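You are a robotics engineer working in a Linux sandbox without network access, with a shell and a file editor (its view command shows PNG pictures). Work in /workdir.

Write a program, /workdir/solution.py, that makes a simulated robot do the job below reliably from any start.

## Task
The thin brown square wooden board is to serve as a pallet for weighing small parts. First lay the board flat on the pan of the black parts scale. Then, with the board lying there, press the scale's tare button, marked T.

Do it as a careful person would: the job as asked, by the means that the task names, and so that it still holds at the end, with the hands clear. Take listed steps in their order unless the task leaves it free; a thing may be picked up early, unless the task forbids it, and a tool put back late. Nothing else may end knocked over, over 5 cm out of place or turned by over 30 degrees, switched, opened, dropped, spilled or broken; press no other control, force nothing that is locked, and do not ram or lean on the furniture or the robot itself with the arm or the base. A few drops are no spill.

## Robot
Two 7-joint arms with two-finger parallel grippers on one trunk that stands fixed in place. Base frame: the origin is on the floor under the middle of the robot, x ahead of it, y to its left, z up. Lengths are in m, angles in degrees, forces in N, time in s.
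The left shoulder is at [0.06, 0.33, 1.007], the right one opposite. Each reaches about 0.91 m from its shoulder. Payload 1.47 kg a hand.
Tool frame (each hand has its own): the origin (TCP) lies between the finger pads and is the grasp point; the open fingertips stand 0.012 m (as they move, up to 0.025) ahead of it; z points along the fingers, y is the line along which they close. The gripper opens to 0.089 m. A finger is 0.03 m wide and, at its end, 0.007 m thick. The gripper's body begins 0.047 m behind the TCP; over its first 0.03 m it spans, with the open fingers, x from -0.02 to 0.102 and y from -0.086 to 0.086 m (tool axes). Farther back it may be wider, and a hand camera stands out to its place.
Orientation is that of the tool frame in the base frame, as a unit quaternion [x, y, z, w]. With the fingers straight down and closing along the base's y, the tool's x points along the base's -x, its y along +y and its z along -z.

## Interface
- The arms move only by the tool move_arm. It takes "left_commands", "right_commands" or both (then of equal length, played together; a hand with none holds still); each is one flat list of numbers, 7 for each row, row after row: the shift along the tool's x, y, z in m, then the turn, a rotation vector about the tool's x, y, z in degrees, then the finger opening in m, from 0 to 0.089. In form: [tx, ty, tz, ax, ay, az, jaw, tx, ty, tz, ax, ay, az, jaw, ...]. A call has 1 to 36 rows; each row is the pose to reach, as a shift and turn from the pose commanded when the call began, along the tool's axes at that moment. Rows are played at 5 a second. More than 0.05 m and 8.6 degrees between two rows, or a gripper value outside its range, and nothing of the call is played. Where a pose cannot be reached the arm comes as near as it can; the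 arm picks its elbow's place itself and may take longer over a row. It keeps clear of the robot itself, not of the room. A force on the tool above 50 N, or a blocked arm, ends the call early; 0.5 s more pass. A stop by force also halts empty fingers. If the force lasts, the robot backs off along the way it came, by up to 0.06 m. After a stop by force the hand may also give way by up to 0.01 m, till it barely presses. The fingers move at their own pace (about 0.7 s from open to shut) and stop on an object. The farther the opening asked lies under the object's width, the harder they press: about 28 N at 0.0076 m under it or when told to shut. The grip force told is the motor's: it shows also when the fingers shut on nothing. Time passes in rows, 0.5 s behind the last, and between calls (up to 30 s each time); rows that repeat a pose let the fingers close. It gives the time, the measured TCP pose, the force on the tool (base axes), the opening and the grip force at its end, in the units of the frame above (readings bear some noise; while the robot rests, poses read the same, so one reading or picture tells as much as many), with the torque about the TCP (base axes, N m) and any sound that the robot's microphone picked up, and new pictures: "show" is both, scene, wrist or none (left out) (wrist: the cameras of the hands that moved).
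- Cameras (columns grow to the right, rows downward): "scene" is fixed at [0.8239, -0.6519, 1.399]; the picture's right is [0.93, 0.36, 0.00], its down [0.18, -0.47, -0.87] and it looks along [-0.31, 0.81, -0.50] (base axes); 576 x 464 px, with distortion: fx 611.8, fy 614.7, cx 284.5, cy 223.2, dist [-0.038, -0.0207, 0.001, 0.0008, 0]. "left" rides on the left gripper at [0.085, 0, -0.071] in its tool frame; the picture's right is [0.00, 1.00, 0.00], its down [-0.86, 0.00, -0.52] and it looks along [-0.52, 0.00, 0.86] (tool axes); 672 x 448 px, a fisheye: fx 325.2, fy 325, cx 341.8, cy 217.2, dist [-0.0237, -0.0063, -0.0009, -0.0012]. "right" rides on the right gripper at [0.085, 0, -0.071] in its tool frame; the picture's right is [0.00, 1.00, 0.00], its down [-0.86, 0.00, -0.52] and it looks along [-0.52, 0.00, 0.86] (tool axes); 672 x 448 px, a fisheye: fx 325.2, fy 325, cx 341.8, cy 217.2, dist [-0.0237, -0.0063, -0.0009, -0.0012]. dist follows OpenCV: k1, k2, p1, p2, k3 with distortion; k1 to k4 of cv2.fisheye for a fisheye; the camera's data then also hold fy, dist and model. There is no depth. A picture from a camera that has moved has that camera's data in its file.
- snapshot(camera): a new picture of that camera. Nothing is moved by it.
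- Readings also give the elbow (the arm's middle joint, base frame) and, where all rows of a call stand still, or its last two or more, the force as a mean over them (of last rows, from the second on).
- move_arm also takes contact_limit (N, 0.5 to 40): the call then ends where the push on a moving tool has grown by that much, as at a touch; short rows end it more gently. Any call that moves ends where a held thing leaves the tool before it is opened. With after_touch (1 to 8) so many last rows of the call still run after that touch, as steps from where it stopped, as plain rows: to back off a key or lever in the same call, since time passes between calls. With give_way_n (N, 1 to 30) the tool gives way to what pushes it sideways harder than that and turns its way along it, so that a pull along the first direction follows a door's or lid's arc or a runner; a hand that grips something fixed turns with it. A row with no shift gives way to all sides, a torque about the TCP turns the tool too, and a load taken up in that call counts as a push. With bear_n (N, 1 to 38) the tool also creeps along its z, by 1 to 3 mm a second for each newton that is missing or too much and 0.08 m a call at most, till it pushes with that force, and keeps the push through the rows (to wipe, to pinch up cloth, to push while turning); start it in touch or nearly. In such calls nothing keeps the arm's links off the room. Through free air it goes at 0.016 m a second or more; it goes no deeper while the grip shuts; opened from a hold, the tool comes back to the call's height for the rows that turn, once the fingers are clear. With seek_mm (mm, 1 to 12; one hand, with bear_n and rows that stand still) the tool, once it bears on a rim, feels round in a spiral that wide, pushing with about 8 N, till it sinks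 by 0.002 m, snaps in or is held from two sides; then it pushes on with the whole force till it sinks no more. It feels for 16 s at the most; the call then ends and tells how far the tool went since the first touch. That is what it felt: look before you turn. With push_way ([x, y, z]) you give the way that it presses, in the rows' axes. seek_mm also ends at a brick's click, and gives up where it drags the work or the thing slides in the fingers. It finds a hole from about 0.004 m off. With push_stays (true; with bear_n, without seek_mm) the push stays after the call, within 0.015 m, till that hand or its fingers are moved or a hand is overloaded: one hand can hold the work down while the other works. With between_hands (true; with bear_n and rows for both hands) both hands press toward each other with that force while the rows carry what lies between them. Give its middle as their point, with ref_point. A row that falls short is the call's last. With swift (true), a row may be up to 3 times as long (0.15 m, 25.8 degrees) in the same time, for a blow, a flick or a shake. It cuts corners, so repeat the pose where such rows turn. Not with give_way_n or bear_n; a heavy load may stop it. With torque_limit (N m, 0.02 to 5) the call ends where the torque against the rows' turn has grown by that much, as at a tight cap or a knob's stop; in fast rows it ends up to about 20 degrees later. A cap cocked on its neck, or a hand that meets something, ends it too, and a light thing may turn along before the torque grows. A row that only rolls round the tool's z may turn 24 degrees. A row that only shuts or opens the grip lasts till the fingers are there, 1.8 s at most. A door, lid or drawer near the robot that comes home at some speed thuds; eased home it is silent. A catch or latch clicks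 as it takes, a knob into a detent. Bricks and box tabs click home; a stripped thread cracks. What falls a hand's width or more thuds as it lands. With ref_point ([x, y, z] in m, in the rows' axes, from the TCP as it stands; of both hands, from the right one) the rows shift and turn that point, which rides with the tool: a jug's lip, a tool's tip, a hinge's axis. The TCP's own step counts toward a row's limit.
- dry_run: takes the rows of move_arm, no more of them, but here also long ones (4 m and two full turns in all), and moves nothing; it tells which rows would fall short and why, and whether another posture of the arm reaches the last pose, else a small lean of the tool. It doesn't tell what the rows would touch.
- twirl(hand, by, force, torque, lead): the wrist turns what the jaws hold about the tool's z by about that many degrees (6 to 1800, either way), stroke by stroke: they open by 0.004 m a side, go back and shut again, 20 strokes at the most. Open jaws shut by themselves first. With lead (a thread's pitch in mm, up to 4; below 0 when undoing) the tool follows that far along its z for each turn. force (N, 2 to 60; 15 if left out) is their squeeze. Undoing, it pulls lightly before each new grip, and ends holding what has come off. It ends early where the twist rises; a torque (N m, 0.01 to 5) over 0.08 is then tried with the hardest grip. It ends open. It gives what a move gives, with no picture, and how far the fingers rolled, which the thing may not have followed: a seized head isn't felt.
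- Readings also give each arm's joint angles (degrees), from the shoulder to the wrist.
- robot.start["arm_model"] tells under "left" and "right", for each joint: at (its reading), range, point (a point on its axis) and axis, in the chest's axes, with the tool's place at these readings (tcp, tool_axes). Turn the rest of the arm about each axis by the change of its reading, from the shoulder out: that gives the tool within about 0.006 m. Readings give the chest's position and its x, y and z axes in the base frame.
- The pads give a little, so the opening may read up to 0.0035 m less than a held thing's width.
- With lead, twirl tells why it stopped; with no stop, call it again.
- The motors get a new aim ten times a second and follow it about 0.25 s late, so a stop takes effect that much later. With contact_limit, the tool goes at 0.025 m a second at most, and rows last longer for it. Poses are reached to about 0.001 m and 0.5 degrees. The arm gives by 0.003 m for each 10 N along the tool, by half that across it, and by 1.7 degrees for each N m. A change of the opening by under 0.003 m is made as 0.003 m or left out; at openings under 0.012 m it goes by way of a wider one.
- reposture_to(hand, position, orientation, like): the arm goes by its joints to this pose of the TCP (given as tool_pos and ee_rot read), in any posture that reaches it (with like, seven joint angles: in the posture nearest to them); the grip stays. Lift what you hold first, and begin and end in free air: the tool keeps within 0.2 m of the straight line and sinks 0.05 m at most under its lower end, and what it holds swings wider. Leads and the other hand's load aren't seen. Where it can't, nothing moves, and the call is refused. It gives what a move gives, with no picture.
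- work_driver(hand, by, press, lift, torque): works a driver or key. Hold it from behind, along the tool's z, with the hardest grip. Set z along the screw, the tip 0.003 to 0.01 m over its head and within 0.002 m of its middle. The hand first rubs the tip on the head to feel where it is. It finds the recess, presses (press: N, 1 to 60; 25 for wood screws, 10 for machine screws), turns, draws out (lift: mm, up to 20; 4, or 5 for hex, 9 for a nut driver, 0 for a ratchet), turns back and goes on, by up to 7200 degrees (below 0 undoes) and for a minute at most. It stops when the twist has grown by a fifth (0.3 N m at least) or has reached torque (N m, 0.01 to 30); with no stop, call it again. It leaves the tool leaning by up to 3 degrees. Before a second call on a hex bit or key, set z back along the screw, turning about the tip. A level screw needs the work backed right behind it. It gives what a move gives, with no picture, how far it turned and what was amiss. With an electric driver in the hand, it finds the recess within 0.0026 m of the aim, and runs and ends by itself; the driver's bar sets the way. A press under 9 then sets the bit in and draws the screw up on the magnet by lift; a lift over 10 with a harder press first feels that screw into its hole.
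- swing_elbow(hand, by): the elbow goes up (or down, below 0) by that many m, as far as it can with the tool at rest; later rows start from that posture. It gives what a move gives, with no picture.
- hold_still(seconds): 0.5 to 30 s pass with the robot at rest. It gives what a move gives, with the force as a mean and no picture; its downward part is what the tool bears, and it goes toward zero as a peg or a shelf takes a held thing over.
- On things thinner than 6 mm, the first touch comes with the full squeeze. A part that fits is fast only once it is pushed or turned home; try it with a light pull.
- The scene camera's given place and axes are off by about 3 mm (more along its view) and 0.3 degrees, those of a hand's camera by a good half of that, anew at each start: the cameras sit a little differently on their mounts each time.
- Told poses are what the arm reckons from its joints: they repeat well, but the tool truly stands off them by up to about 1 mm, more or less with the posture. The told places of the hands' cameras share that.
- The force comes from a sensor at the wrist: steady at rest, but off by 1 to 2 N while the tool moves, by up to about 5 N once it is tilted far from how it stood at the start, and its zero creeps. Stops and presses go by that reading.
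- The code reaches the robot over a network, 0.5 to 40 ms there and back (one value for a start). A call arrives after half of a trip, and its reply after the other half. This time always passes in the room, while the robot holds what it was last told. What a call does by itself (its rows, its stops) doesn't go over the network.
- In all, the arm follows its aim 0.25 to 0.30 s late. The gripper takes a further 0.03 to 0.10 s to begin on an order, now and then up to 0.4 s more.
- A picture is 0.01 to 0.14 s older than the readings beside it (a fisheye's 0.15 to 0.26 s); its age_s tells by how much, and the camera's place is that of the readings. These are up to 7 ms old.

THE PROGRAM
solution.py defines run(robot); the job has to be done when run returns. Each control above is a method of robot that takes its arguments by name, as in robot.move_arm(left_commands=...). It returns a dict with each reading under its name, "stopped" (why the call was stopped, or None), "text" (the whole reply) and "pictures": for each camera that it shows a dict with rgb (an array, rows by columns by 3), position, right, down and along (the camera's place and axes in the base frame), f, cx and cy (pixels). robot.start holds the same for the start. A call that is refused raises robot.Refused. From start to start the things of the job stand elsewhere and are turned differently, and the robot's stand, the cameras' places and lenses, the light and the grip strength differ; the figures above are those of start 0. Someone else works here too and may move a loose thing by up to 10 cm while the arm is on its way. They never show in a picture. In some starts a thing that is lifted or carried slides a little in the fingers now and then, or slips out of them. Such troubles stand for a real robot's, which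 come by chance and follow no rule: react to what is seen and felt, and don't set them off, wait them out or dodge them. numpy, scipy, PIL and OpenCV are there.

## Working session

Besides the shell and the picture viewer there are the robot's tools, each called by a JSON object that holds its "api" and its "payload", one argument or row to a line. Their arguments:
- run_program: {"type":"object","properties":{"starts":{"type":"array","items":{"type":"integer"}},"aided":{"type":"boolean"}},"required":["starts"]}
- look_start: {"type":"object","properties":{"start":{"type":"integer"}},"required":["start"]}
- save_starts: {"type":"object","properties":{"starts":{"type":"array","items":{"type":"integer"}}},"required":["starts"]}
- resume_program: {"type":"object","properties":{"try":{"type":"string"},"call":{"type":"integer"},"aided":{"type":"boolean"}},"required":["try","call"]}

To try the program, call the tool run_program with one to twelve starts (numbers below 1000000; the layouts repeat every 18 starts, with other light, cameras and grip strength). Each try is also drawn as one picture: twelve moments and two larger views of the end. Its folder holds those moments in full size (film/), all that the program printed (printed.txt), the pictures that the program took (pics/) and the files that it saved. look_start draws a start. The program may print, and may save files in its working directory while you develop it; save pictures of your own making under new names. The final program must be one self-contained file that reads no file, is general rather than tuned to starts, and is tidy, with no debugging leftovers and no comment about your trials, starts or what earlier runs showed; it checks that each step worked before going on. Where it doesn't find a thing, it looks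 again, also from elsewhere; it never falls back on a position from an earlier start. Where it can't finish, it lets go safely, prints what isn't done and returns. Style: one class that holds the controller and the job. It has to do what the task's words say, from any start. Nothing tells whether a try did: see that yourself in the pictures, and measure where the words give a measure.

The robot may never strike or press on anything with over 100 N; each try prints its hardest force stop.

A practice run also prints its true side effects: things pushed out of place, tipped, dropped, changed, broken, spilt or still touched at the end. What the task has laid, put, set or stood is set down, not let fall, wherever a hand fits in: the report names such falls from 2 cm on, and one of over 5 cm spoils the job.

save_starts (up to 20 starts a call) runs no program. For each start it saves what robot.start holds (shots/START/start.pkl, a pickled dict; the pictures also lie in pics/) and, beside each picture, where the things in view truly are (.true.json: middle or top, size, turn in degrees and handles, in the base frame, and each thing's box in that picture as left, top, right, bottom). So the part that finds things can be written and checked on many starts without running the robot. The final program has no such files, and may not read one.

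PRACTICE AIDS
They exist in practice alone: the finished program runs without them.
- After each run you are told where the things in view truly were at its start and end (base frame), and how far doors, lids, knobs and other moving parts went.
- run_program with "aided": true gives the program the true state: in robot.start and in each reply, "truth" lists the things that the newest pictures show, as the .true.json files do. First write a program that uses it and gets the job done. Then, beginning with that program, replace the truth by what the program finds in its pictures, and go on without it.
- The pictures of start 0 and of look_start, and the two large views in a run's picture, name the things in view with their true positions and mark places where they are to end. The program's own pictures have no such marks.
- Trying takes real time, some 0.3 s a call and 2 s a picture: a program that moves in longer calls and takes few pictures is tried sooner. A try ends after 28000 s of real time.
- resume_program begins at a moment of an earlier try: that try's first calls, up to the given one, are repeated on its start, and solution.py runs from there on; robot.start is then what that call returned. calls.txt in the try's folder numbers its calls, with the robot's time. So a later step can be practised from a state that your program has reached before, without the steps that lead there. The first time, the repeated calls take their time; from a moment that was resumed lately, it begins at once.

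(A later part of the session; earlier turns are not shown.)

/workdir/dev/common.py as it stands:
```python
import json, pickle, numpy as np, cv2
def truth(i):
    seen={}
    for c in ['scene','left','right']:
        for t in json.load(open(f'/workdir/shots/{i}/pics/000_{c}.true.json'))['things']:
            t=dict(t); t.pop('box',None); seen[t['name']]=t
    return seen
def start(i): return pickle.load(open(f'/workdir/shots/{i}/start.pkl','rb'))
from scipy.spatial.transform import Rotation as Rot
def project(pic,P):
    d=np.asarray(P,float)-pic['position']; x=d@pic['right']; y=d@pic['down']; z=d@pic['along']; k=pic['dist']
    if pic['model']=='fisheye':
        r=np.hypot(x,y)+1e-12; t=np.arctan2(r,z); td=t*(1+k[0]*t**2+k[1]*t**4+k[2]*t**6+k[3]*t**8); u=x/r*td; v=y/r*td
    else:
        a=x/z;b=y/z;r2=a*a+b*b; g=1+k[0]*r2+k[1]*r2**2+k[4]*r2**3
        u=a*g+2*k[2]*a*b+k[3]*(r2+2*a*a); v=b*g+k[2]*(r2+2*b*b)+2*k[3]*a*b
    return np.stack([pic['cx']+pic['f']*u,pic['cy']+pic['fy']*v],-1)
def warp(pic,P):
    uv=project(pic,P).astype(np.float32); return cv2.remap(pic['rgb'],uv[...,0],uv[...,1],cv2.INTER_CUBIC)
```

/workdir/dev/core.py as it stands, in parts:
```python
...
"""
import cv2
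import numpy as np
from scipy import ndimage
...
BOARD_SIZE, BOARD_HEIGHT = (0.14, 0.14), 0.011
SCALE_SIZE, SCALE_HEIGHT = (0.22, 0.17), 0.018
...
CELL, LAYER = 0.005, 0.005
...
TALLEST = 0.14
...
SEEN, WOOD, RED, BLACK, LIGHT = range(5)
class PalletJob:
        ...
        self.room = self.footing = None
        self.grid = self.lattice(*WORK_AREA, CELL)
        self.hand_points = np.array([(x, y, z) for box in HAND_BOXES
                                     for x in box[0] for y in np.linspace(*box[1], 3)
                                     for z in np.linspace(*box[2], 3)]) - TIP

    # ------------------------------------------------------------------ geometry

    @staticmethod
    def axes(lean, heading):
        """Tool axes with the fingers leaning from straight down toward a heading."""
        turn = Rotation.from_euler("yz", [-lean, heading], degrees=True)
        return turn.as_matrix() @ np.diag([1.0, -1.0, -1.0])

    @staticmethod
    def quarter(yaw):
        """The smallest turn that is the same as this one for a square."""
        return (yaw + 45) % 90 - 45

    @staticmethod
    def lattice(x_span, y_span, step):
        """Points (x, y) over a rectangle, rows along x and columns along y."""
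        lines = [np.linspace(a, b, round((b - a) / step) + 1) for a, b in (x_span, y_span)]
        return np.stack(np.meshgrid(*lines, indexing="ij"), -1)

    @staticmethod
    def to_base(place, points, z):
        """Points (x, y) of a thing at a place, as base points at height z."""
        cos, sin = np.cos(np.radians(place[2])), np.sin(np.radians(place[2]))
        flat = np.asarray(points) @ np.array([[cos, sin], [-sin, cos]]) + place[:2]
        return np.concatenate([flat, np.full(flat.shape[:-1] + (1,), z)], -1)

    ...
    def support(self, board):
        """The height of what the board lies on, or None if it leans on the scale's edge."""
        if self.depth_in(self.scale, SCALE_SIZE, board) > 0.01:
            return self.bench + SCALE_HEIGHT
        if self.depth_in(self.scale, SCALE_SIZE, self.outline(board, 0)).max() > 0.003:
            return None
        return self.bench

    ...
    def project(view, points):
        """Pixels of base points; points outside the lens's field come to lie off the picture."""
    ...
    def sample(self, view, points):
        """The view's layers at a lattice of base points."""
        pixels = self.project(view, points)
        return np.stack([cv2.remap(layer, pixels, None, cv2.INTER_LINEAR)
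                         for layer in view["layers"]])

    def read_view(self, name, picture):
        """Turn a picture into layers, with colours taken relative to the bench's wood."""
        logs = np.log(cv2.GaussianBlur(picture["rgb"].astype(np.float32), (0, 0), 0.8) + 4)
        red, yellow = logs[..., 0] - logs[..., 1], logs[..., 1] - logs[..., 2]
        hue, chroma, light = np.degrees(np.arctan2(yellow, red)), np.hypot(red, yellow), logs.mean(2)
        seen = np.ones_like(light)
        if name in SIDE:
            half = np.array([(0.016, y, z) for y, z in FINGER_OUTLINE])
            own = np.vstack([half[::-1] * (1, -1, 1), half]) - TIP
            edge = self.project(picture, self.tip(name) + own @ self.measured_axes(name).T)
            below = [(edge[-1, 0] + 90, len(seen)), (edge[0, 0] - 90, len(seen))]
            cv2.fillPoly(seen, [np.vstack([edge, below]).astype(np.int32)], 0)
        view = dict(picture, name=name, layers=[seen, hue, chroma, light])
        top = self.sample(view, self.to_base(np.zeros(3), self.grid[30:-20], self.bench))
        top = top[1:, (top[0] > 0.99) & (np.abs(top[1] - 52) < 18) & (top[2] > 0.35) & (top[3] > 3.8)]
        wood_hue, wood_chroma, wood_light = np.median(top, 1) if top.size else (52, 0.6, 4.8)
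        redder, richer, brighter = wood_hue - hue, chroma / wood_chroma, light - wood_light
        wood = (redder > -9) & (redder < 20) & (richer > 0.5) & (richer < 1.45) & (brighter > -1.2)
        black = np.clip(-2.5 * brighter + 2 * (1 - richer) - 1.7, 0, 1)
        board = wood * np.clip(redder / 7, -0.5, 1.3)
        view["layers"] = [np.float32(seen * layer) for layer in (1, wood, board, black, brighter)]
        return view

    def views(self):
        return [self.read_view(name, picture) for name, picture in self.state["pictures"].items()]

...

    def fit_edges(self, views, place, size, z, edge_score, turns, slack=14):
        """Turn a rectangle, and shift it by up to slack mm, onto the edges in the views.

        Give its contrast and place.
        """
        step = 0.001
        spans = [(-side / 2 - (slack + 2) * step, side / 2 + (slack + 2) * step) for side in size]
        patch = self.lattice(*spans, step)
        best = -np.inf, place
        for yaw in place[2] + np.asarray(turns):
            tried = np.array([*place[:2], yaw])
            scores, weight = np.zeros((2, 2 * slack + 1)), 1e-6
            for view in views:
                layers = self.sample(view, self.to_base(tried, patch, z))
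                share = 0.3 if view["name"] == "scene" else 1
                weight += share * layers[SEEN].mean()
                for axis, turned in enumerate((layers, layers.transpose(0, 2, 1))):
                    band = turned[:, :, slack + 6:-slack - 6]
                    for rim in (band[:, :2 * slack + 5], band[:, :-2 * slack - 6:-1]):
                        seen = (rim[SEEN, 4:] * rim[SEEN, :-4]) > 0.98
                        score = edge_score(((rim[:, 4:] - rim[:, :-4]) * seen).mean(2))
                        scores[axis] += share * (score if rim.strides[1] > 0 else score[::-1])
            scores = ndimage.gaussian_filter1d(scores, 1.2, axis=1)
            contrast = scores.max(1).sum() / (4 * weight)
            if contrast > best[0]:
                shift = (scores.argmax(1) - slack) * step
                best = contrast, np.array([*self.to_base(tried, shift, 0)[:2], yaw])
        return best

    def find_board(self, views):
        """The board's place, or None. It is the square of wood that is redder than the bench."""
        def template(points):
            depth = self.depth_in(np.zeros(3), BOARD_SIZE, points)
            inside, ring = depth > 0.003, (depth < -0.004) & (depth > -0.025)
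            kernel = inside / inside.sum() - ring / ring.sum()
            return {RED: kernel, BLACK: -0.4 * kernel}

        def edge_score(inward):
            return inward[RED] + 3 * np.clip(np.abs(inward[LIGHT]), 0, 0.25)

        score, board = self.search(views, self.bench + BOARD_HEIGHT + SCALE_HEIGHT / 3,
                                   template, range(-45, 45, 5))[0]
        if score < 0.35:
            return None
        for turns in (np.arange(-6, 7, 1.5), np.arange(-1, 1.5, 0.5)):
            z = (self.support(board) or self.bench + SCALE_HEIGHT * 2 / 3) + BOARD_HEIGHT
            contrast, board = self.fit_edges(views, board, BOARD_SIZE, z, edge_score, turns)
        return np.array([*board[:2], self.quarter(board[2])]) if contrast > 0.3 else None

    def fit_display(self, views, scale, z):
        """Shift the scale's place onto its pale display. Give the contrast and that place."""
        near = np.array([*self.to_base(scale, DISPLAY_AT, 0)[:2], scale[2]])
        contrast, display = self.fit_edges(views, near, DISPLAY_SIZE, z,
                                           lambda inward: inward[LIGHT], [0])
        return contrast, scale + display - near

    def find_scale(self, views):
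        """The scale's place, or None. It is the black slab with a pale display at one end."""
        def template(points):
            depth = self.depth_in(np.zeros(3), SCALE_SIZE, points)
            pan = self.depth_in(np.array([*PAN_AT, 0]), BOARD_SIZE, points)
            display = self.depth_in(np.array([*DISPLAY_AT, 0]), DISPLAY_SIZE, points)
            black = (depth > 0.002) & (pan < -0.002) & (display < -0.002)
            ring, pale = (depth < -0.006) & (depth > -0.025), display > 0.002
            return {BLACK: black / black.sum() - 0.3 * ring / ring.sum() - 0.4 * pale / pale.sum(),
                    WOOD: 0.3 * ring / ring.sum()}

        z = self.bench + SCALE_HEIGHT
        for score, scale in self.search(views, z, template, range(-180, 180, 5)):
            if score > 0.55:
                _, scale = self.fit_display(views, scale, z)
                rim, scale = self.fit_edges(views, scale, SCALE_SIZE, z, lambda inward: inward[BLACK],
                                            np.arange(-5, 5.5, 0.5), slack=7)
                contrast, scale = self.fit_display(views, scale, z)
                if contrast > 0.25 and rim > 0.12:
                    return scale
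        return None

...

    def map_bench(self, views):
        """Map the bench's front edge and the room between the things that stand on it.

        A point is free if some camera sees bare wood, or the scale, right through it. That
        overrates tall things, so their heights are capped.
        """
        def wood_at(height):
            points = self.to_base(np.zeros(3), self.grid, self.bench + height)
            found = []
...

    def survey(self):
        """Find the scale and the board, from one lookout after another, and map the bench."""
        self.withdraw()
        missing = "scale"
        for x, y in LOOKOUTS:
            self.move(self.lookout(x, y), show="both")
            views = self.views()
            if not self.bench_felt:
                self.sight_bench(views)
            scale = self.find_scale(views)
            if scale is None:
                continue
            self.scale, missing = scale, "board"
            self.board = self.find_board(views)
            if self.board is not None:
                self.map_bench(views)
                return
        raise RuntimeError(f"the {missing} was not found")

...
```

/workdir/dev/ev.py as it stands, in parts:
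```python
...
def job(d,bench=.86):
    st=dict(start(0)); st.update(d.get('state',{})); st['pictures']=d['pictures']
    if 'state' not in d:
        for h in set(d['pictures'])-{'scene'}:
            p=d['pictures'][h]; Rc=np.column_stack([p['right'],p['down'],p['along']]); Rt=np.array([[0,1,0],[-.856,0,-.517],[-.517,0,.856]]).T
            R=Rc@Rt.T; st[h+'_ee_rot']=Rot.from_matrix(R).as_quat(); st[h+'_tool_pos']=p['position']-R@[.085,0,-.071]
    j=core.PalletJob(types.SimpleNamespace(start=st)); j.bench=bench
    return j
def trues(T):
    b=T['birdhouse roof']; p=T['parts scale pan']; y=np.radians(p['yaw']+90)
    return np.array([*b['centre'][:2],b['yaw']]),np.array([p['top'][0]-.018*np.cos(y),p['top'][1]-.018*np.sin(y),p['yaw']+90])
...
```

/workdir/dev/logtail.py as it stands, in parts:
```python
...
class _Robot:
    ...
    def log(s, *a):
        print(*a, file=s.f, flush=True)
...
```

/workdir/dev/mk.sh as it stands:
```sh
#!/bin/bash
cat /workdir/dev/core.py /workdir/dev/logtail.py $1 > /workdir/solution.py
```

View /workdir/dev/t.png

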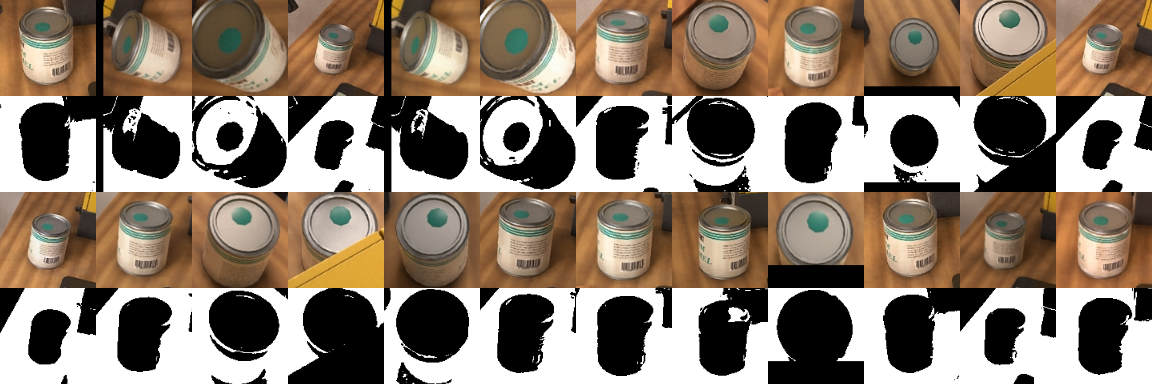

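```bash
cd /workdir/dev; cat > scat.py <<'E'
from ev import *
import matplotlib; matplotlib.use('Agg'); import matplotlib.pyplot as plt
E
python3 scat.py 2>&1 | tail -1
cat > scat.py <<'E'
from ev import *
def feats(j,name,p):
    logs=np.log(cv2.GaussianBlur(p['rgb'].astype(np.float32),(0,0),.8)+4)
    r,y=logs[...,0]-logs[...,1],logs[...,1]-logs[...,2]
    hue,ch,l=np.degrees(np.arctan2(y,r)),np.hypot(r,y),logs.mean(2)
    seen=j.read_view(name,p)['layers'][0]
    top=j.sample(dict(p,layers=[seen,hue,ch,l]),j.to_base(np.zeros(3),j.grid[30:-20],.86))
    top=top[1:,(top[0]>.99)&(abs(top[1]-52)<18)&(top[2]>.35)&(top[3]>3.8)]; m=np.median(top,1)
    return np.dstack([m[0]-hue,ch/m[1],l-m[2]]),seen
def hull(j,p,c,r,z0,z1):
    a=np.linspace(0,6.28,30); P=np.array([(c[0]+r*np.cos(t),c[1]+r*np.sin(t),z) for t in a for z in(z0,z1)])
    uv=project(p,P); m=np.zeros(p['rgb'].shape[:2],np.uint8); cv2.fillConvexPoly(m,cv2.convexHull(uv.astype(np.int32)),1); return m>0
data=[(dict(pictures={'scene':start(i)['pictures']['scene']},state=start(i)),truth(i)) for i in range(18)]
for f in glob.glob('../runs/007*/v01*pkl'):
    d=pickle.load(open(f,'rb')); data+= [(d,d['truth'])]*3
C=[];B=[]
for d,T in data:
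    j=job(d); b,s=trues(T); can=T['enamel can']['centre']
    for n,p in d['pictures'].items():
        F,seen=feats(j,n,p); C.append(F[hull(j,p,can,.047,.866,.976)&(seen>0)][::1 if n=='scene' else 3])
        m=np.zeros(seen.shape,np.uint8); Q=np.array([(s[0]+x,s[1]+y,.86) for x,y in[(-.32,-.25),(.15,-.25),(.15,.2),(-.32,.2)]])
        cv2.fillConvexPoly(m,project(p,Q).astype(np.int32),1)
        m=(m>0)&(seen>0)&~hull(j,p,can,.07,.86,1)&~hull(j,p,s,.15,.86,.89)
        B.append(F[m][::1 if n=='scene' else 3])
C=np.vstack(C);B=np.vstack(B)
def H(X,a,b,ra,rb):
    h=np.histogram2d(X[:,a],X[:,b],100,[ra,rb])[0]; return np.uint8(np.clip(np.log1p(h)*36,0,255))
ims=[]
for a,b,ra,rb in[(1,2,(0,2),(-1.5,1)),(1,0,(0,2),(-25,25))]:
    x=np.dstack([0*H(B,a,b,ra,rb),H(B,a,b,ra,rb),H(C,a,b,ra,rb)]); x[::10,::10]=255
    ims.append(cv2.resize(x,None,fx=4,fy=4,interpolation=0))
cv2.imwrite('t.png',np.hstack(ims))
E
python3 scat.py
```

```text
ModuleNotFoundError: No module named 'matplotlib'
```

View /workdir/dev/t.png

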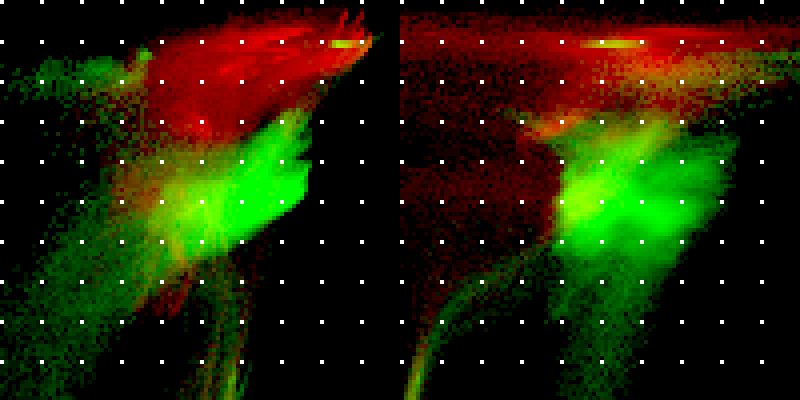

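```bash
cd /workdir/dev; python3 - <<'E'
s=open('core.py').read()
s=s.replace('''        black = np.clip(-2.5''','''        bare = wood & (redder > -6) & (richer > 0.66 - 0.3 * np.clip(brighter, -0.2, 0.5))
        black = np.clip(-2.5''').replace("for layer in (1, wood, board, black, brighter)]","for layer in (1, bare, board, black, brighter)]")
a=s.index('    def fit_edges('); b=s.index('    def find_board(')
s=s[:a]+'''    def fit_edges(self, views, place, size, levels, edge_score, turns, slack=0.014):
        """Turn and shift a slab between two levels onto its outline in the views.

        Give the outline's contrast and the slab's place.
        """
        best = -np.inf, place
        for yaw in place[2] + np.asarray(turns):
            tried = np.array([*place[:2], yaw])
            scores, weight = [0, 0], 1e-6
            for view, axis, sign in itertools.product(views, (0, 1), (1, -1)):
                edge, half = sign * size[axis] / 2, size[1 - axis] / 2 - 0.004
                strip = self.lattice((edge - slack - 0.002, edge + slack + 0.002), (-half, half), 0.001)
                facing = sign * (self.to_own(tried, view["position"])[axis] - edge) > 0
                layers = self.sample(view, self.to_base(tried, np.roll(strip, axis, -1),
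                                                        levels[0 if facing else 1]))
                seen = layers[SEEN, 4:] * layers[SEEN, :-4] > 0.98
                inward = sign * ((layers[:, :-4] - layers[:, 4:]) * seen).mean(2)
                share = 0.3 if view["name"] == "scene" else 1
                scores[axis] = scores[axis] + share * edge_score(inward)
                weight += share * seen.mean()
            scores = ndimage.gaussian_filter1d(scores, 1.2, axis=1)
            contrast = scores.max(1).sum() / weight
            if contrast > best[0]:
                shift = scores.argmax(1) * 0.001 - slack
                best = contrast, np.array([*self.to_base(tried, shift, 0)[:2], yaw])
        return best

'''+s[b:]
s=s.replace('import cv2\n','import itertools\n\nimport cv2\n',1)
s=s.replace('''    @staticmethod
    def depth_in(place, size, points):
        """How far points lie inside a rectangle at a place; below 0 outside it."""
        cos, sin = np.cos(np.radians(place[2])), np.sin(np.radians(place[2]))
        own = (np.asarray(points)[..., :2] - place[:2]) @ np.array([[cos, -sin], [sin, cos]])
        return (np.array(size) / 2 - np.abs(own)).min(-1)
''','''    @staticmethod
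    def to_own(place, points):
        """Base points as points (x, y) of a thing at a place."""
        cos, sin = np.cos(np.radians(place[2])), np.sin(np.radians(place[2]))
        return (np.asarray(points)[..., :2] - place[:2]) @ np.array([[cos, -sin], [sin, cos]])

    def depth_in(self, place, size, points):
        """How far points lie inside a rectangle at a place; below 0 outside it."""
        return (np.array(size) / 2 - np.abs(self.to_own(place, points))).min(-1)
''')
s=s.replace('''            z = (self.support(board) or self.bench + SCALE_HEIGHT * 2 / 3) + BOARD_HEIGHT
            contrast, board = self.fit_edges(views, board, BOARD_SIZE, z, edge_score, turns)
''','''            z = self.support(board) or self.bench + SCALE_HEIGHT * 2 / 3
            contrast, board = self.fit_edges(views, board, BOARD_SIZE, (z, z + BOARD_HEIGHT),
                                             edge_score, turns)
''')
s=s.replace("DISPLAY_SIZE, z,\n","DISPLAY_SIZE, (z, z),\n")
s=s.replace('''                rim, scale = self.fit_edges(views, scale, SCALE_SIZE, z, lambda inward: inward[BLACK],
                                            np.arange(-5, 5.5, 0.5), slack=7)
''','''                rim, scale = self.fit_edges(views, scale, SCALE_SIZE, (self.bench, z),
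                                            lambda inward: inward[BLACK], np.arange(-5, 5.5, 0.5), 0.007)
''')
a=s.index('    def map_bench('); b=s.index('    def survey(')
s=s[:a]+'''    def wood_votes(self, views, height):
        """For each map cell at a height: how many cameras see bench or scale right through it,
        and how many see something else. The far scene camera counts for a little less."""
        points = self.to_base(np.zeros(3), self.grid, self.bench + height)
        votes = np.zeros((2, *self.grid.shape[:2]))
        for view in views:
            layers, eye = self.sample(view, points), view["position"]
            over = eye[2] - self.bench
            behind = eye + (points - eye) * (over - SCALE_HEIGHT) / (over - height)
            clear = (layers[WOOD] > 0.7) | (self.depth_in(self.scale, SCALE_SIZE, behind) > -0.014)
            share = (layers[SEEN] > 0.9) * (0.9 if view["name"] == "scene" else 1)
            votes += share * np.array([clear, ~clear])
        return votes

    def map_bench(self, views):
        """Map the bench's front edge and, level by level, the room between the things on it."""
        clear, blocked = self.wood_votes(views, 0)
        deep = ndimage.binary_opening(clear > 0, np.ones((8, 1)))
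        columns = np.flatnonzero(deep.any(0))
        xs, ys = self.grid[deep.argmax(0)[columns], columns].T
        line = np.array([0, np.median(xs)])
        for band in (0.06, 0.03, 0.015):
            near = np.abs(xs - np.polyval(line, ys)) < band
            line = np.polyfit(ys[near], xs[near], 1) if near.sum() > 20 else line
        self.footing = self.grid[..., 0] - np.polyval(line, self.grid[..., 1])

        things = ndimage.binary_opening((blocked >= clear) & (self.footing > 0.025), iterations=2)
        heights = np.full(things.shape, 0.01)
        for height in np.arange(0.01, TALLEST, 0.01):
            hidden = things & (self.wood_votes(views, height)[0] == 0)
            heights[ndimage.binary_opening(hidden)] = height + 0.01
        heights = ndimage.grey_dilation(heights, 5) * things
        heights[self.depth_in(self.scale, SCALE_SIZE, self.grid) > 0] = SCALE_HEIGHT
        self.room = np.stack([
            CELL * (ndimage.distance_transform_edt(~taken) - ndimage.distance_transform_edt(taken))
            if taken.any() else np.ones(taken.shape)
            for taken in (heights > level + 1e-6 for level in np.arange(0, TALLEST + LAYER, LAYER))])

'''+s[b:]
open('core.py','w').write(s)
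E
python3 ev.py 2>&1 | cut -c1-130 | tail -16
cat > maps.py <<'E'
from ev import *
out=[]
for f in sys.argv[1:]:
    d=pickle.load(open(f,'rb')); j=job(d,.86); v=j.views()
    j.scale=j.find_scale(v); j.map_bench(v)
    H=(j.room<0).sum(0)*5; im=cv2.applyColorMap(np.uint8(np.clip(H*1.7,0,255)),cv2.COLORMAP_JET); im[j.footing<0]=0
    for n,t in d['truth'].items():
        if n in('enamel can','wax tin'): cv2.circle(im,tuple(int(round(c)) for c in ((np.array(t['centre'][:2])-j.grid[0,0])/.005)[::-1]),int(t['size'][0]*100),(255,255,255),1)
        if n=='birdhouse roof': cv2.polylines(im,[np.int32(((j.to_base(np.array([*t['centre'][:2],t['yaw']]),np.array([(1,1),(1,-1),(-1,-1),(-1,1)])*.07,0)[:,:2]-j.grid[0,0])/.005)[:,::-1].round())],True,(255,255,255),1)
    im=im[::-1,::-1].copy(); cv2.putText(im,f.split('/')[-2][4:],(2,158),0,.4,(255,255,255)); out.append(im)
while len(out)%min(5,len(sys.argv)-1): out.append(out[0]*0)
cv2.imwrite('t.png',np.vstack([np.hstack(out[k:k+5]) for k in range(0,len(out),5)]))
E
python3 maps.py ../runs/007*/v01*pkl; ./mk.sh
```

```text
14 scale   5.0   2.0   0.5 board   3.9  -2.7   0.0 1.21/0.94 0.91 0.57 0.91 0.71/0.31 0.67 0.68 1.6
15 scale  -1.0   4.0  -0.5 board  -6.0   8.1   0.0 1.23/0.93 0.79 0.34 0.79 0.87/0.35 0.79 0.78 1.6
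16 scale -10.0  -3.0   0.5 board -16.2   1.5  -0.5 1.02/0.75 0.58 0.30 0.56 0.73/0.26 0.54 0.64 1.9
17 scale  -2.0   3.0   0.0 board  -1.1   2.2  -0.5 1.06/0.83 0.76 0.29 0.73 0.77/0.35 0.75 0.76 2.0
007_start15/v01_survey.pkl scale  -1.0   0.0   0.0 board  -2.3   0.7   0.0 1.17/0.94 0.67 0.38 0.62 0.95/0.29 0.69 0.69
007_start15/v02_hover.pkl scale  -1.0  -3.0  -1.0 board  -0.4  -1.9   0.5 1.18/0.93 0.63 0.53 0.62 0.73/0.33 0.89 0.90
007_start15/v03_low.pkl scale  -1.0   4.0  -1.0 board   1.9  -4.6  -0.5 1.17/0.91 0.80 0.32 0.77 0.74/0.30 0.66 0.78
007_start15/v06_placed.pkl scale  -1.0   1.0   0.0 board  -2.1   1.1  -0.5 1.05/0.78 0.67 0.38 0.63 0.66/0.31 1.11 1.11
007_start15/v07_button.pkl scale  -1.0  -2.0   0.0 board  -2.1  -2.9  -0.5 0.88/0.77 0.83 0.37 0.83 0.78/0.29 1.24 1.25
007_start15/v08_tared.pkl scale  -1.0  -1.0   0.0 board  -0.9  -2.0   0.0 0.94/0.78 0.82 0.39 0.83 0.79/0.27 1.22 1.23
007_start5/v01_survey.pkl scale   0.0  -1.0   0.0 board   2.0   0.8   0.0 1.15/0.90 0.53 0.29 0.53 0.83/0.41 0.69 0.69
007_start5/v02_hover.pkl scale  -1.0   1.0   0.0 board  -0.8  -1.8   0.5 1.04/0.77 0.59 0.43 0.60 0.96/0.31 0.92 0.94
007_start5/v03_low.pkl scale  -5.0   4.0   0.5 board   1.0  -5.0   2.5 1.06/0.87 0.31 0.50 0.51 0.82/0.35 0.78 0.81
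007_start5/v06_placed.pkl scale   0.0  -1.0   0.0 board   1.0  -2.0   2.0 0.99/0.69 0.58 0.29 0.52 0.68/0.38 0.93 0.93
007_start5/v07_button.pkl scale  -2.0  -0.0   0.5 board  -2.2  -1.9   0.5 0.88/0.72 0.78 0.44 0.78 0.75/0.28 1.23 1.24
007_start5/v08_tared.pkl scale  -2.0  -1.0   0.0 board  -3.2  -1.9   0.5 0.95/0.72 0.79 0.36 0.78 0.77/0.29 1.29 1.31
```

View /workdir/dev/t.png

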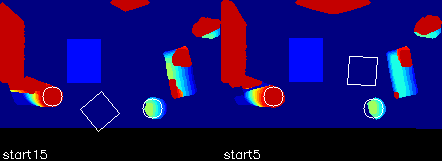

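{"api": "run_program", "payload": {
  "starts": [23,33],
  "aided": true
}}

```text
start 23: the program ran to its end; ended at 91 s after 36 calls; force stops 0; side effects: none; picture: runs/009_start23/film.png
truly, at the start (base frame, m): birdhouse roof middle [0.727, -0.155, 0.865], turned -3.0 degrees; parts scale pan top [0.798, 0.13, 0.878], turned -90.0 degrees; parts scale tare button middle [0.694, 0.075, 0.879], slid to -0.0 (shut 0.0, open 0.002); wax tin middle [0.54, -0.21, 0.873], turned -90.0 degrees; enamel can middle [0.6, 0.29, 0.921], turned -90.0 degrees; shop rag middle [0.72, -0.349, 0.861], its own corners [[0.588, -0.315, 0.861], [0.59, -0.317, 0.863], [0.825, -0.27, 0.863], [0.824, -0.268, 0.861]], 52% lying open; knobs drawer middle [0.666, -0.1, 0.723], slid to 0.0 (shut 0.0, open 0.408)
truly, at the end (base frame, m): birdhouse roof middle [0.798, 0.13, 0.883], turned 1.0 degrees; parts scale pan top [0.798, 0.13, 0.878], turned -90.0 degrees; parts scale tare button middle [0.694, 0.075, 0.879], slid to -0.0 (shut 0.0, open 0.002); wax tin middle [0.54, -0.21, 0.873], turned -90.0 degrees; enamel can middle [0.6, 0.29, 0.921], turned -90.0 degrees; parts scale middle [0.78, 0.13, 0.869], turned -90.0 degrees; shop rag middle [0.72, -0.349, 0.861], its own corners [[0.588, -0.315, 0.861], [0.59, -0.317, 0.863], [0.825, -0.27, 0.863], [0.824, -0.268, 0.861]], 52% lying open
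truly, parts that move: parts scale tare button slides from 0 (shut) to 2 (open) mm: -0 at the start, -0 to 0.6 on the way, -0 at the end; knobs drawer slides from 0 (shut) to 408 (open) mm: 0 at the start, 0 to 0 on the way, 0 at the end; paint mixer timer turns from 0 (shut) to 270 (open) degrees: 0 at the start, 0 to 0 on the way, 0 at the end; paint mixer door turns from 0 (shut) to 105 (open) degrees: 0 at the start, 0 to 0 on the way, 0 at the end; 26 mm bearing drawer slides from 0 (shut) to 115 (open) mm: 0 at the start, 0 to 0 on the way, 0 at the end; 22 mm bearing drawer slides from 0 (shut) to 115 (open) mm: 0 at the start, 0 to 0 on the way, 0 at the end; 28 mm bearing drawer slides from 0 (shut) to 115 (open) mm: 0 at the start, 0 to 0 on the way, 0 at the end; M12 washer drawer slides from 0 (shut) to 115 (open) mm: 0 at the start, 0 to 0 on the way, 0 at the end
Done: the board lies on the pan and the scale is tared.

start 33: the program ran to its end; ended at 67 s after 27 calls; force stops 0; side effects: none; picture: runs/009_start33/film.png
truly, at the start (base frame, m): birdhouse roof middle [0.524, 0.052, 0.865], turned 40.0 degrees; parts scale pan top [0.798, 0.13, 0.878], turned -90.0 degrees; parts scale tare button middle [0.694, 0.075, 0.879], slid to -0.0 (shut 0.0, open 0.002); enamel can middle [0.6, 0.29, 0.921], turned -90.0 degrees; wax tin middle [0.54, -0.21, 0.873], turned -90.0 degrees; paint mixer timer middle [0.654, 0.51, 0.91], turned to 0.0 degrees (shut 0.0, open 270.0); parts scale middle [0.78, 0.13, 0.869], turned -90.0 degrees; paint mixer door middle [0.671, 0.576, 1.121], turned to 0.0 degrees (shut 0.0, open 105.0)
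truly, at the end (base frame, m): birdhouse roof middle [0.798, 0.132, 0.883], turned 1.0 degrees; parts scale pan top [0.798, 0.13, 0.878], turned -90.0 degrees; parts scale tare button middle [0.694, 0.075, 0.879], slid to -0.0 (shut 0.0, open 0.002); wax tin middle [0.54, -0.21, 0.873], turned -90.0 degrees; enamel can middle [0.6, 0.29, 0.921], turned -90.0 degrees; parts scale middle [0.78, 0.13, 0.869], turned -90.0 degrees; shop rag middle [0.72, -0.349, 0.861], its own corners [[0.588, -0.315, 0.861], [0.59, -0.317, 0.863], [0.825, -0.27, 0.863], [0.824, -0.268, 0.861]], 52% lying open
truly, parts that move: parts scale tare button slides from 0 (shut) to 2 (open) mm: -0 at the start, -0 to 0.7 on the way, -0 at the end; paint mixer timer turns from 0 (shut) to 270 (open) degrees: 0 at the start, 0 to 0 on the way, 0 at the end; paint mixer door turns from 0 (shut) to 105 (open) degrees: 0 at the start, 0 to 0 on the way, 0 at the end; 16 mm bearing drawer slides from 0 (shut) to 115 (open) mm: 0 at the start, 0 to 0 on the way, 0 at the end; M6 washer drawer slides from 0 (shut) to 115 (open) mm: 0 at the start, 0 to 0 on the way, 0 at the end; M8 washer drawer slides from 0 (shut) to 115 (open) mm: 0 at the start, 0 to 0 on the way, 0 at the end; M6 brass drawer slides from 0 (shut) to 115 (open) mm: 0 at the start, 0 to 0 on the way, 0 at the end; M8 brass drawer slides from 0 (shut) to 115 (open) mm: 0 at the start, 0 to 0 on the way, 0 at the end
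Done: the board lies on the pan and the scale is tared.
```

```bash
cd /workdir/runs; cut -c1-190 009_start23/log.txt; echo; cut -c1-190 009_start33/log.txt | tail -22
```

```text
1 get_ready:201<run:710 t6 l[ 430  200 1107] r[ 430 -200 1107] F[0 0 0] F[0 1 1] 
2 survey:423<lay_board:646 t8 l[ 470  140 1097] r[ 470 -140 1097] F[-1  0  0] F[1 2 2] 
    sight_bench None 0.8613 (2.2s)
    find_scale [0.779 0.13  0.   ] err [-1.  0.] 0.0 (0.9s)
    find_board [ 0.73  -0.151 -3.   ] err [2.9 3.7] 0.0 (0.3s)
    plan_slide ('right', 25, np.float64(0.0), ([ 0.74, -0.11,  0.  ]))  (0.1s)
3 slide_board:563<lay_board:659 t14 l[ 400  301 1121] F[-1  0  0] 
4 slide_board:564<lay_board:659 t17 r[ 730 -151  932] F[1 1 1] 
    find_board [ 0.726 -0.157 -3.   ] err [-1.4 -1.8] 0.0 (0.3s)
    board_has_moved False  (0.3s)
5 slide_board:568<lay_board:659 t19 r[ 725 -156  901] F[1 1 1] 
6 feel_down:212<slide_board:568 t22 r[ 726 -157  870] F[0 1 2] stopped in row 10 (right hand): the force on the tool changed by as much as was asked; the commanded pose now lies on the row's
7 slide_board:573<lay_board:659 t22 r[ 726 -157  870] F[-1  2  6] 
8 slide_board:573<lay_board:659 t25 r[ 741 -114  870] F[ 0 -1  8] 
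   TRUTH birdhouse roof [ 0.727 -0.155  0.865] -> [ 0.742 -0.112  0.865] -3.0 0.0
9 slide_board:575<lay_board:659 t26 r[ 739 -111  903] F[0 1 1] 
10 withdraw:208<survey:420 t29 r[ 739 -111 1032] F[0 2 1] 
11 survey:423<lay_board:646 t31 l[ 470  140 1101] r[ 470 -140 1101] F[-1  0  0] F[1 2 2] 
    sight_bench None 0.8606 (2.2s)
    find_scale [ 0.779  0.13  -0.5  ] err [-1.  -0.2] -0.5 (0.9s)
    find_board [ 0.738 -0.108  0.   ] err [-3.  3.] 0.0 (0.3s)
12 dry every row is in reach
13 carry_board:601<lay_board:657 t39 l[733 -18 921] r[ 737 -197  921] F[-1  0  0] F[0 2 2] 
    find_board [ 0.74  -0.114  1.5  ] err [-0.9 -3. ] 1.5 (0.3s)
    board_has_moved False  (0.4s)
14 carry_board:605<lay_board:657 t41 l[733 -25 883] r[ 741 -203  884] F[0 0 0] F[0 2 2] 
15 feel_down:212<carry_board:608 t44 l[733 -25 860] r[ 741 -203  860] F[0 0 1] F[1 2 3] stopped in row 8 (left hand): the force on the tool changed by as much as was asked; the commanded pos
16 carry_board:613<lay_board:657 t44 l[734 -25 864] r[ 741 -203  864] F[0 0 0] F[1 2 2] 
17 carry_board:616<lay_board:657 t46 l[732 -25 863] r[ 741 -203  862] F[0 0 0] F[1 2 2] 
    find_board [ 0.742 -0.11   0.   ] err [1.1 1.1] 0.0 (0.4s)
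    board_has_moved False  (0.4s)
18 carry_board:619<lay_board:657 t48 l[733 -34 863] r[ 741 -193  863] F[0 0 0] F[1 2 2] 
19 carry:587<carry_board:626 t50 l[737 -40 862] r[ 743 -191  863] F[ 0 12  1] F[  0 -11   2] 
   TRUTH birdhouse roof [ 0.741 -0.111  0.865] -> [ 0.744 -0.115  0.865] 0.0 0.0
20 carry:587<carry_board:626 t52 l[737 -40 894] r[ 743 -191  896] F[-1 13  0] F[  1 -11   1] 
   TRUTH birdhouse roof [ 0.744 -0.115  0.865] -> [ 0.744 -0.115  0.898] 0.0 0.0
21 carry:587<carry_board:628 t55 l[761  87 896] r[766 -64 897] F[-1 13  0] F[  1 -11   1] 
   TRUTH birdhouse roof [ 0.744 -0.115  0.898] -> [0.768 0.012 0.9  ] 0.0 0.0
22 carry:587<carry_board:628 t58 l[790 207 897] r[797  55 895] F[-1 12  0] F[  1 -11   1] 
   TRUTH birdhouse roof [0.768 0.012 0.9  ] -> [0.798 0.131 0.899] 0.0 1.0
23 carry:587<carry_board:629 t59 l[790 206 885] r[797  54 883] F[-1 13  0] F[  1 -11   1] 
   TRUTH birdhouse roof [0.798 0.131 0.899] -> [0.798 0.13  0.887] 1.0 1.0
24 carry:587<carry_board:630 t62 l[791 207 880] r[797  54 881] F[0 1 0] F[0 0 2] stopped in row 9 (right hand): the force on the tool changed by as much as was asked; the commanded pose now 
   TRUTH birdhouse roof [0.798 0.13  0.887] -> [0.798 0.13  0.883] 1.0 1.0
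25 let_go:636<carry_board:631 t63 l[791 215 880] r[798  47 881] F[-1  0  0] F[1 2 2] 
26 let_go:636<carry_board:631 t64 l[791 222 881] r[797  39 881] F[-1  0  0] F[1 2 2] 
27 withdraw:208<survey:420 t66 l[ 790  222 1030] r[ 797   39 1030] F[0 0 0] F[1 2 2] 
28 survey:423<lay_board:646 t70 l[ 470  140 1100] r[ 470 -140 1100] F[-1  0  0] F[1 2 2] 
    find_scale [0.78 0.13 0.  ] err [0. 0.] 0.0 (0.8s)
    find_board [0.803 0.128 2.   ] err [ 5.1 -1.9] 1.0 (0.3s)
29 tare:694<run:714 t74 l[ 399  300 1121] F[0 0 0] 
30 look_at_button:672<tare:695 t76 r[643  35 989] F[0 2 2] 
    find_scale [0.78  0.129 0.   ] err [ 0. -1.] 0.0 (0.8s)
31 tare:699<run:714 t80 r[694  74 889] F[1 1 2] 
32 tare:701<run:714 t82 r[695  74 880] F[0 1 4] stopped in row 10 (right hand): the force on the tool changed by as much as was asked; the commanded pose now lies on the row's line, as far a
33 tare:703<run:714 t84 r[695  74 919] F[0 2 2] 
34 look_at_button:672<tare:704 t86 r[644  34 988] F[0 2 1] 
    find_scale [0.779 0.129 0.   ] err [-1. -1.] 0.0 (0.7s)
    display_shows_zero True  (0.0s)
    tare True  (1.6s)
35 withdraw:208<survey:420 t88 r[ 643   34 1030] F[1 1 1] 
36 survey:423<run:715 t91 l[ 469  140 1101] r[ 471 -139 1101] F[-1  0  0] F[1 2 2] 
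    find_scale [0.779 0.13  0.   ] err [-1.  0.] 0.0 (0.9s)
    find_board [0.803 0.128 2.   ] err [ 5.1 -1.9] 1.0 (0.3s)

15 carry:587<carry_board:630 t37 l[793 209 880] r[798  56 880] F[0 1 0] F[ 0 -1 -1] stopped in row 8 (right hand): the force on the tool changed by as much as was asked; the commanded pose n
   TRUTH birdhouse roof [0.797 0.131 0.888] -> [0.798 0.132 0.884] 1.0 1.0
16 let_go:636<carry_board:631 t38 l[793 215 880] r[799  48 880] F[0 0 0] F[ 0  0 -1] 
17 let_go:636<carry_board:631 t40 l[792 224 881] r[798  39 880] F[0 0 0] F[0 0 0] 
18 withdraw:208<survey:420 t42 l[ 792  224 1030] r[ 798   40 1030] F[0 0 0] F[ 0  0 -1] 
19 survey:423<lay_board:646 t46 l[ 471  139 1099] r[ 470 -140 1100] F[0 0 1] F[0 0 0] 
    find_scale [0.782 0.131 0.   ] err [2. 1.] 0.0 (0.9s)
    find_board [0.798 0.131 1.   ] err [-0.  -1.1] 0.0 (0.3s)
20 tare:694<run:714 t50 l[ 399  300 1120] F[0 0 0] 
21 look_at_button:672<tare:695 t52 r[646  35 989] F[0 0 0] 
    find_scale [0.782 0.131 0.   ] err [2. 1.] 0.0 (0.6s)
22 tare:699<run:714 t56 r[696  76 888] F[0 0 0] 
23 tare:701<run:714 t58 r[696  77 880] F[0 0 2] stopped in row 10 (right hand): the force on the tool changed by as much as was asked; the commanded pose now lies on the row's line, as far a
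24 tare:703<run:714 t60 r[695  76 918] F[ 0  0 -1] 
25 look_at_button:672<tare:704 t62 r[646  36 988] F[0 0 0] 
    find_scale [0.782 0.131 0.   ] err [2. 1.] 0.0 (0.7s)
    display_shows_zero True  (0.0s)
    tare True  (1.5s)
26 withdraw:208<survey:420 t64 r[ 647   36 1030] F[ 0  0 -1] 
27 survey:423<run:715 t66 l[ 469  140 1100] r[ 470 -140 1100] F[0 0 1] F[0 0 0] 
    find_scale [0.782 0.131 0.   ] err [2. 1.] 0.0 (1.0s)
    find_board [0.798 0.131 1.   ] err [ 0. -1.] 0.0 (0.4s)
```

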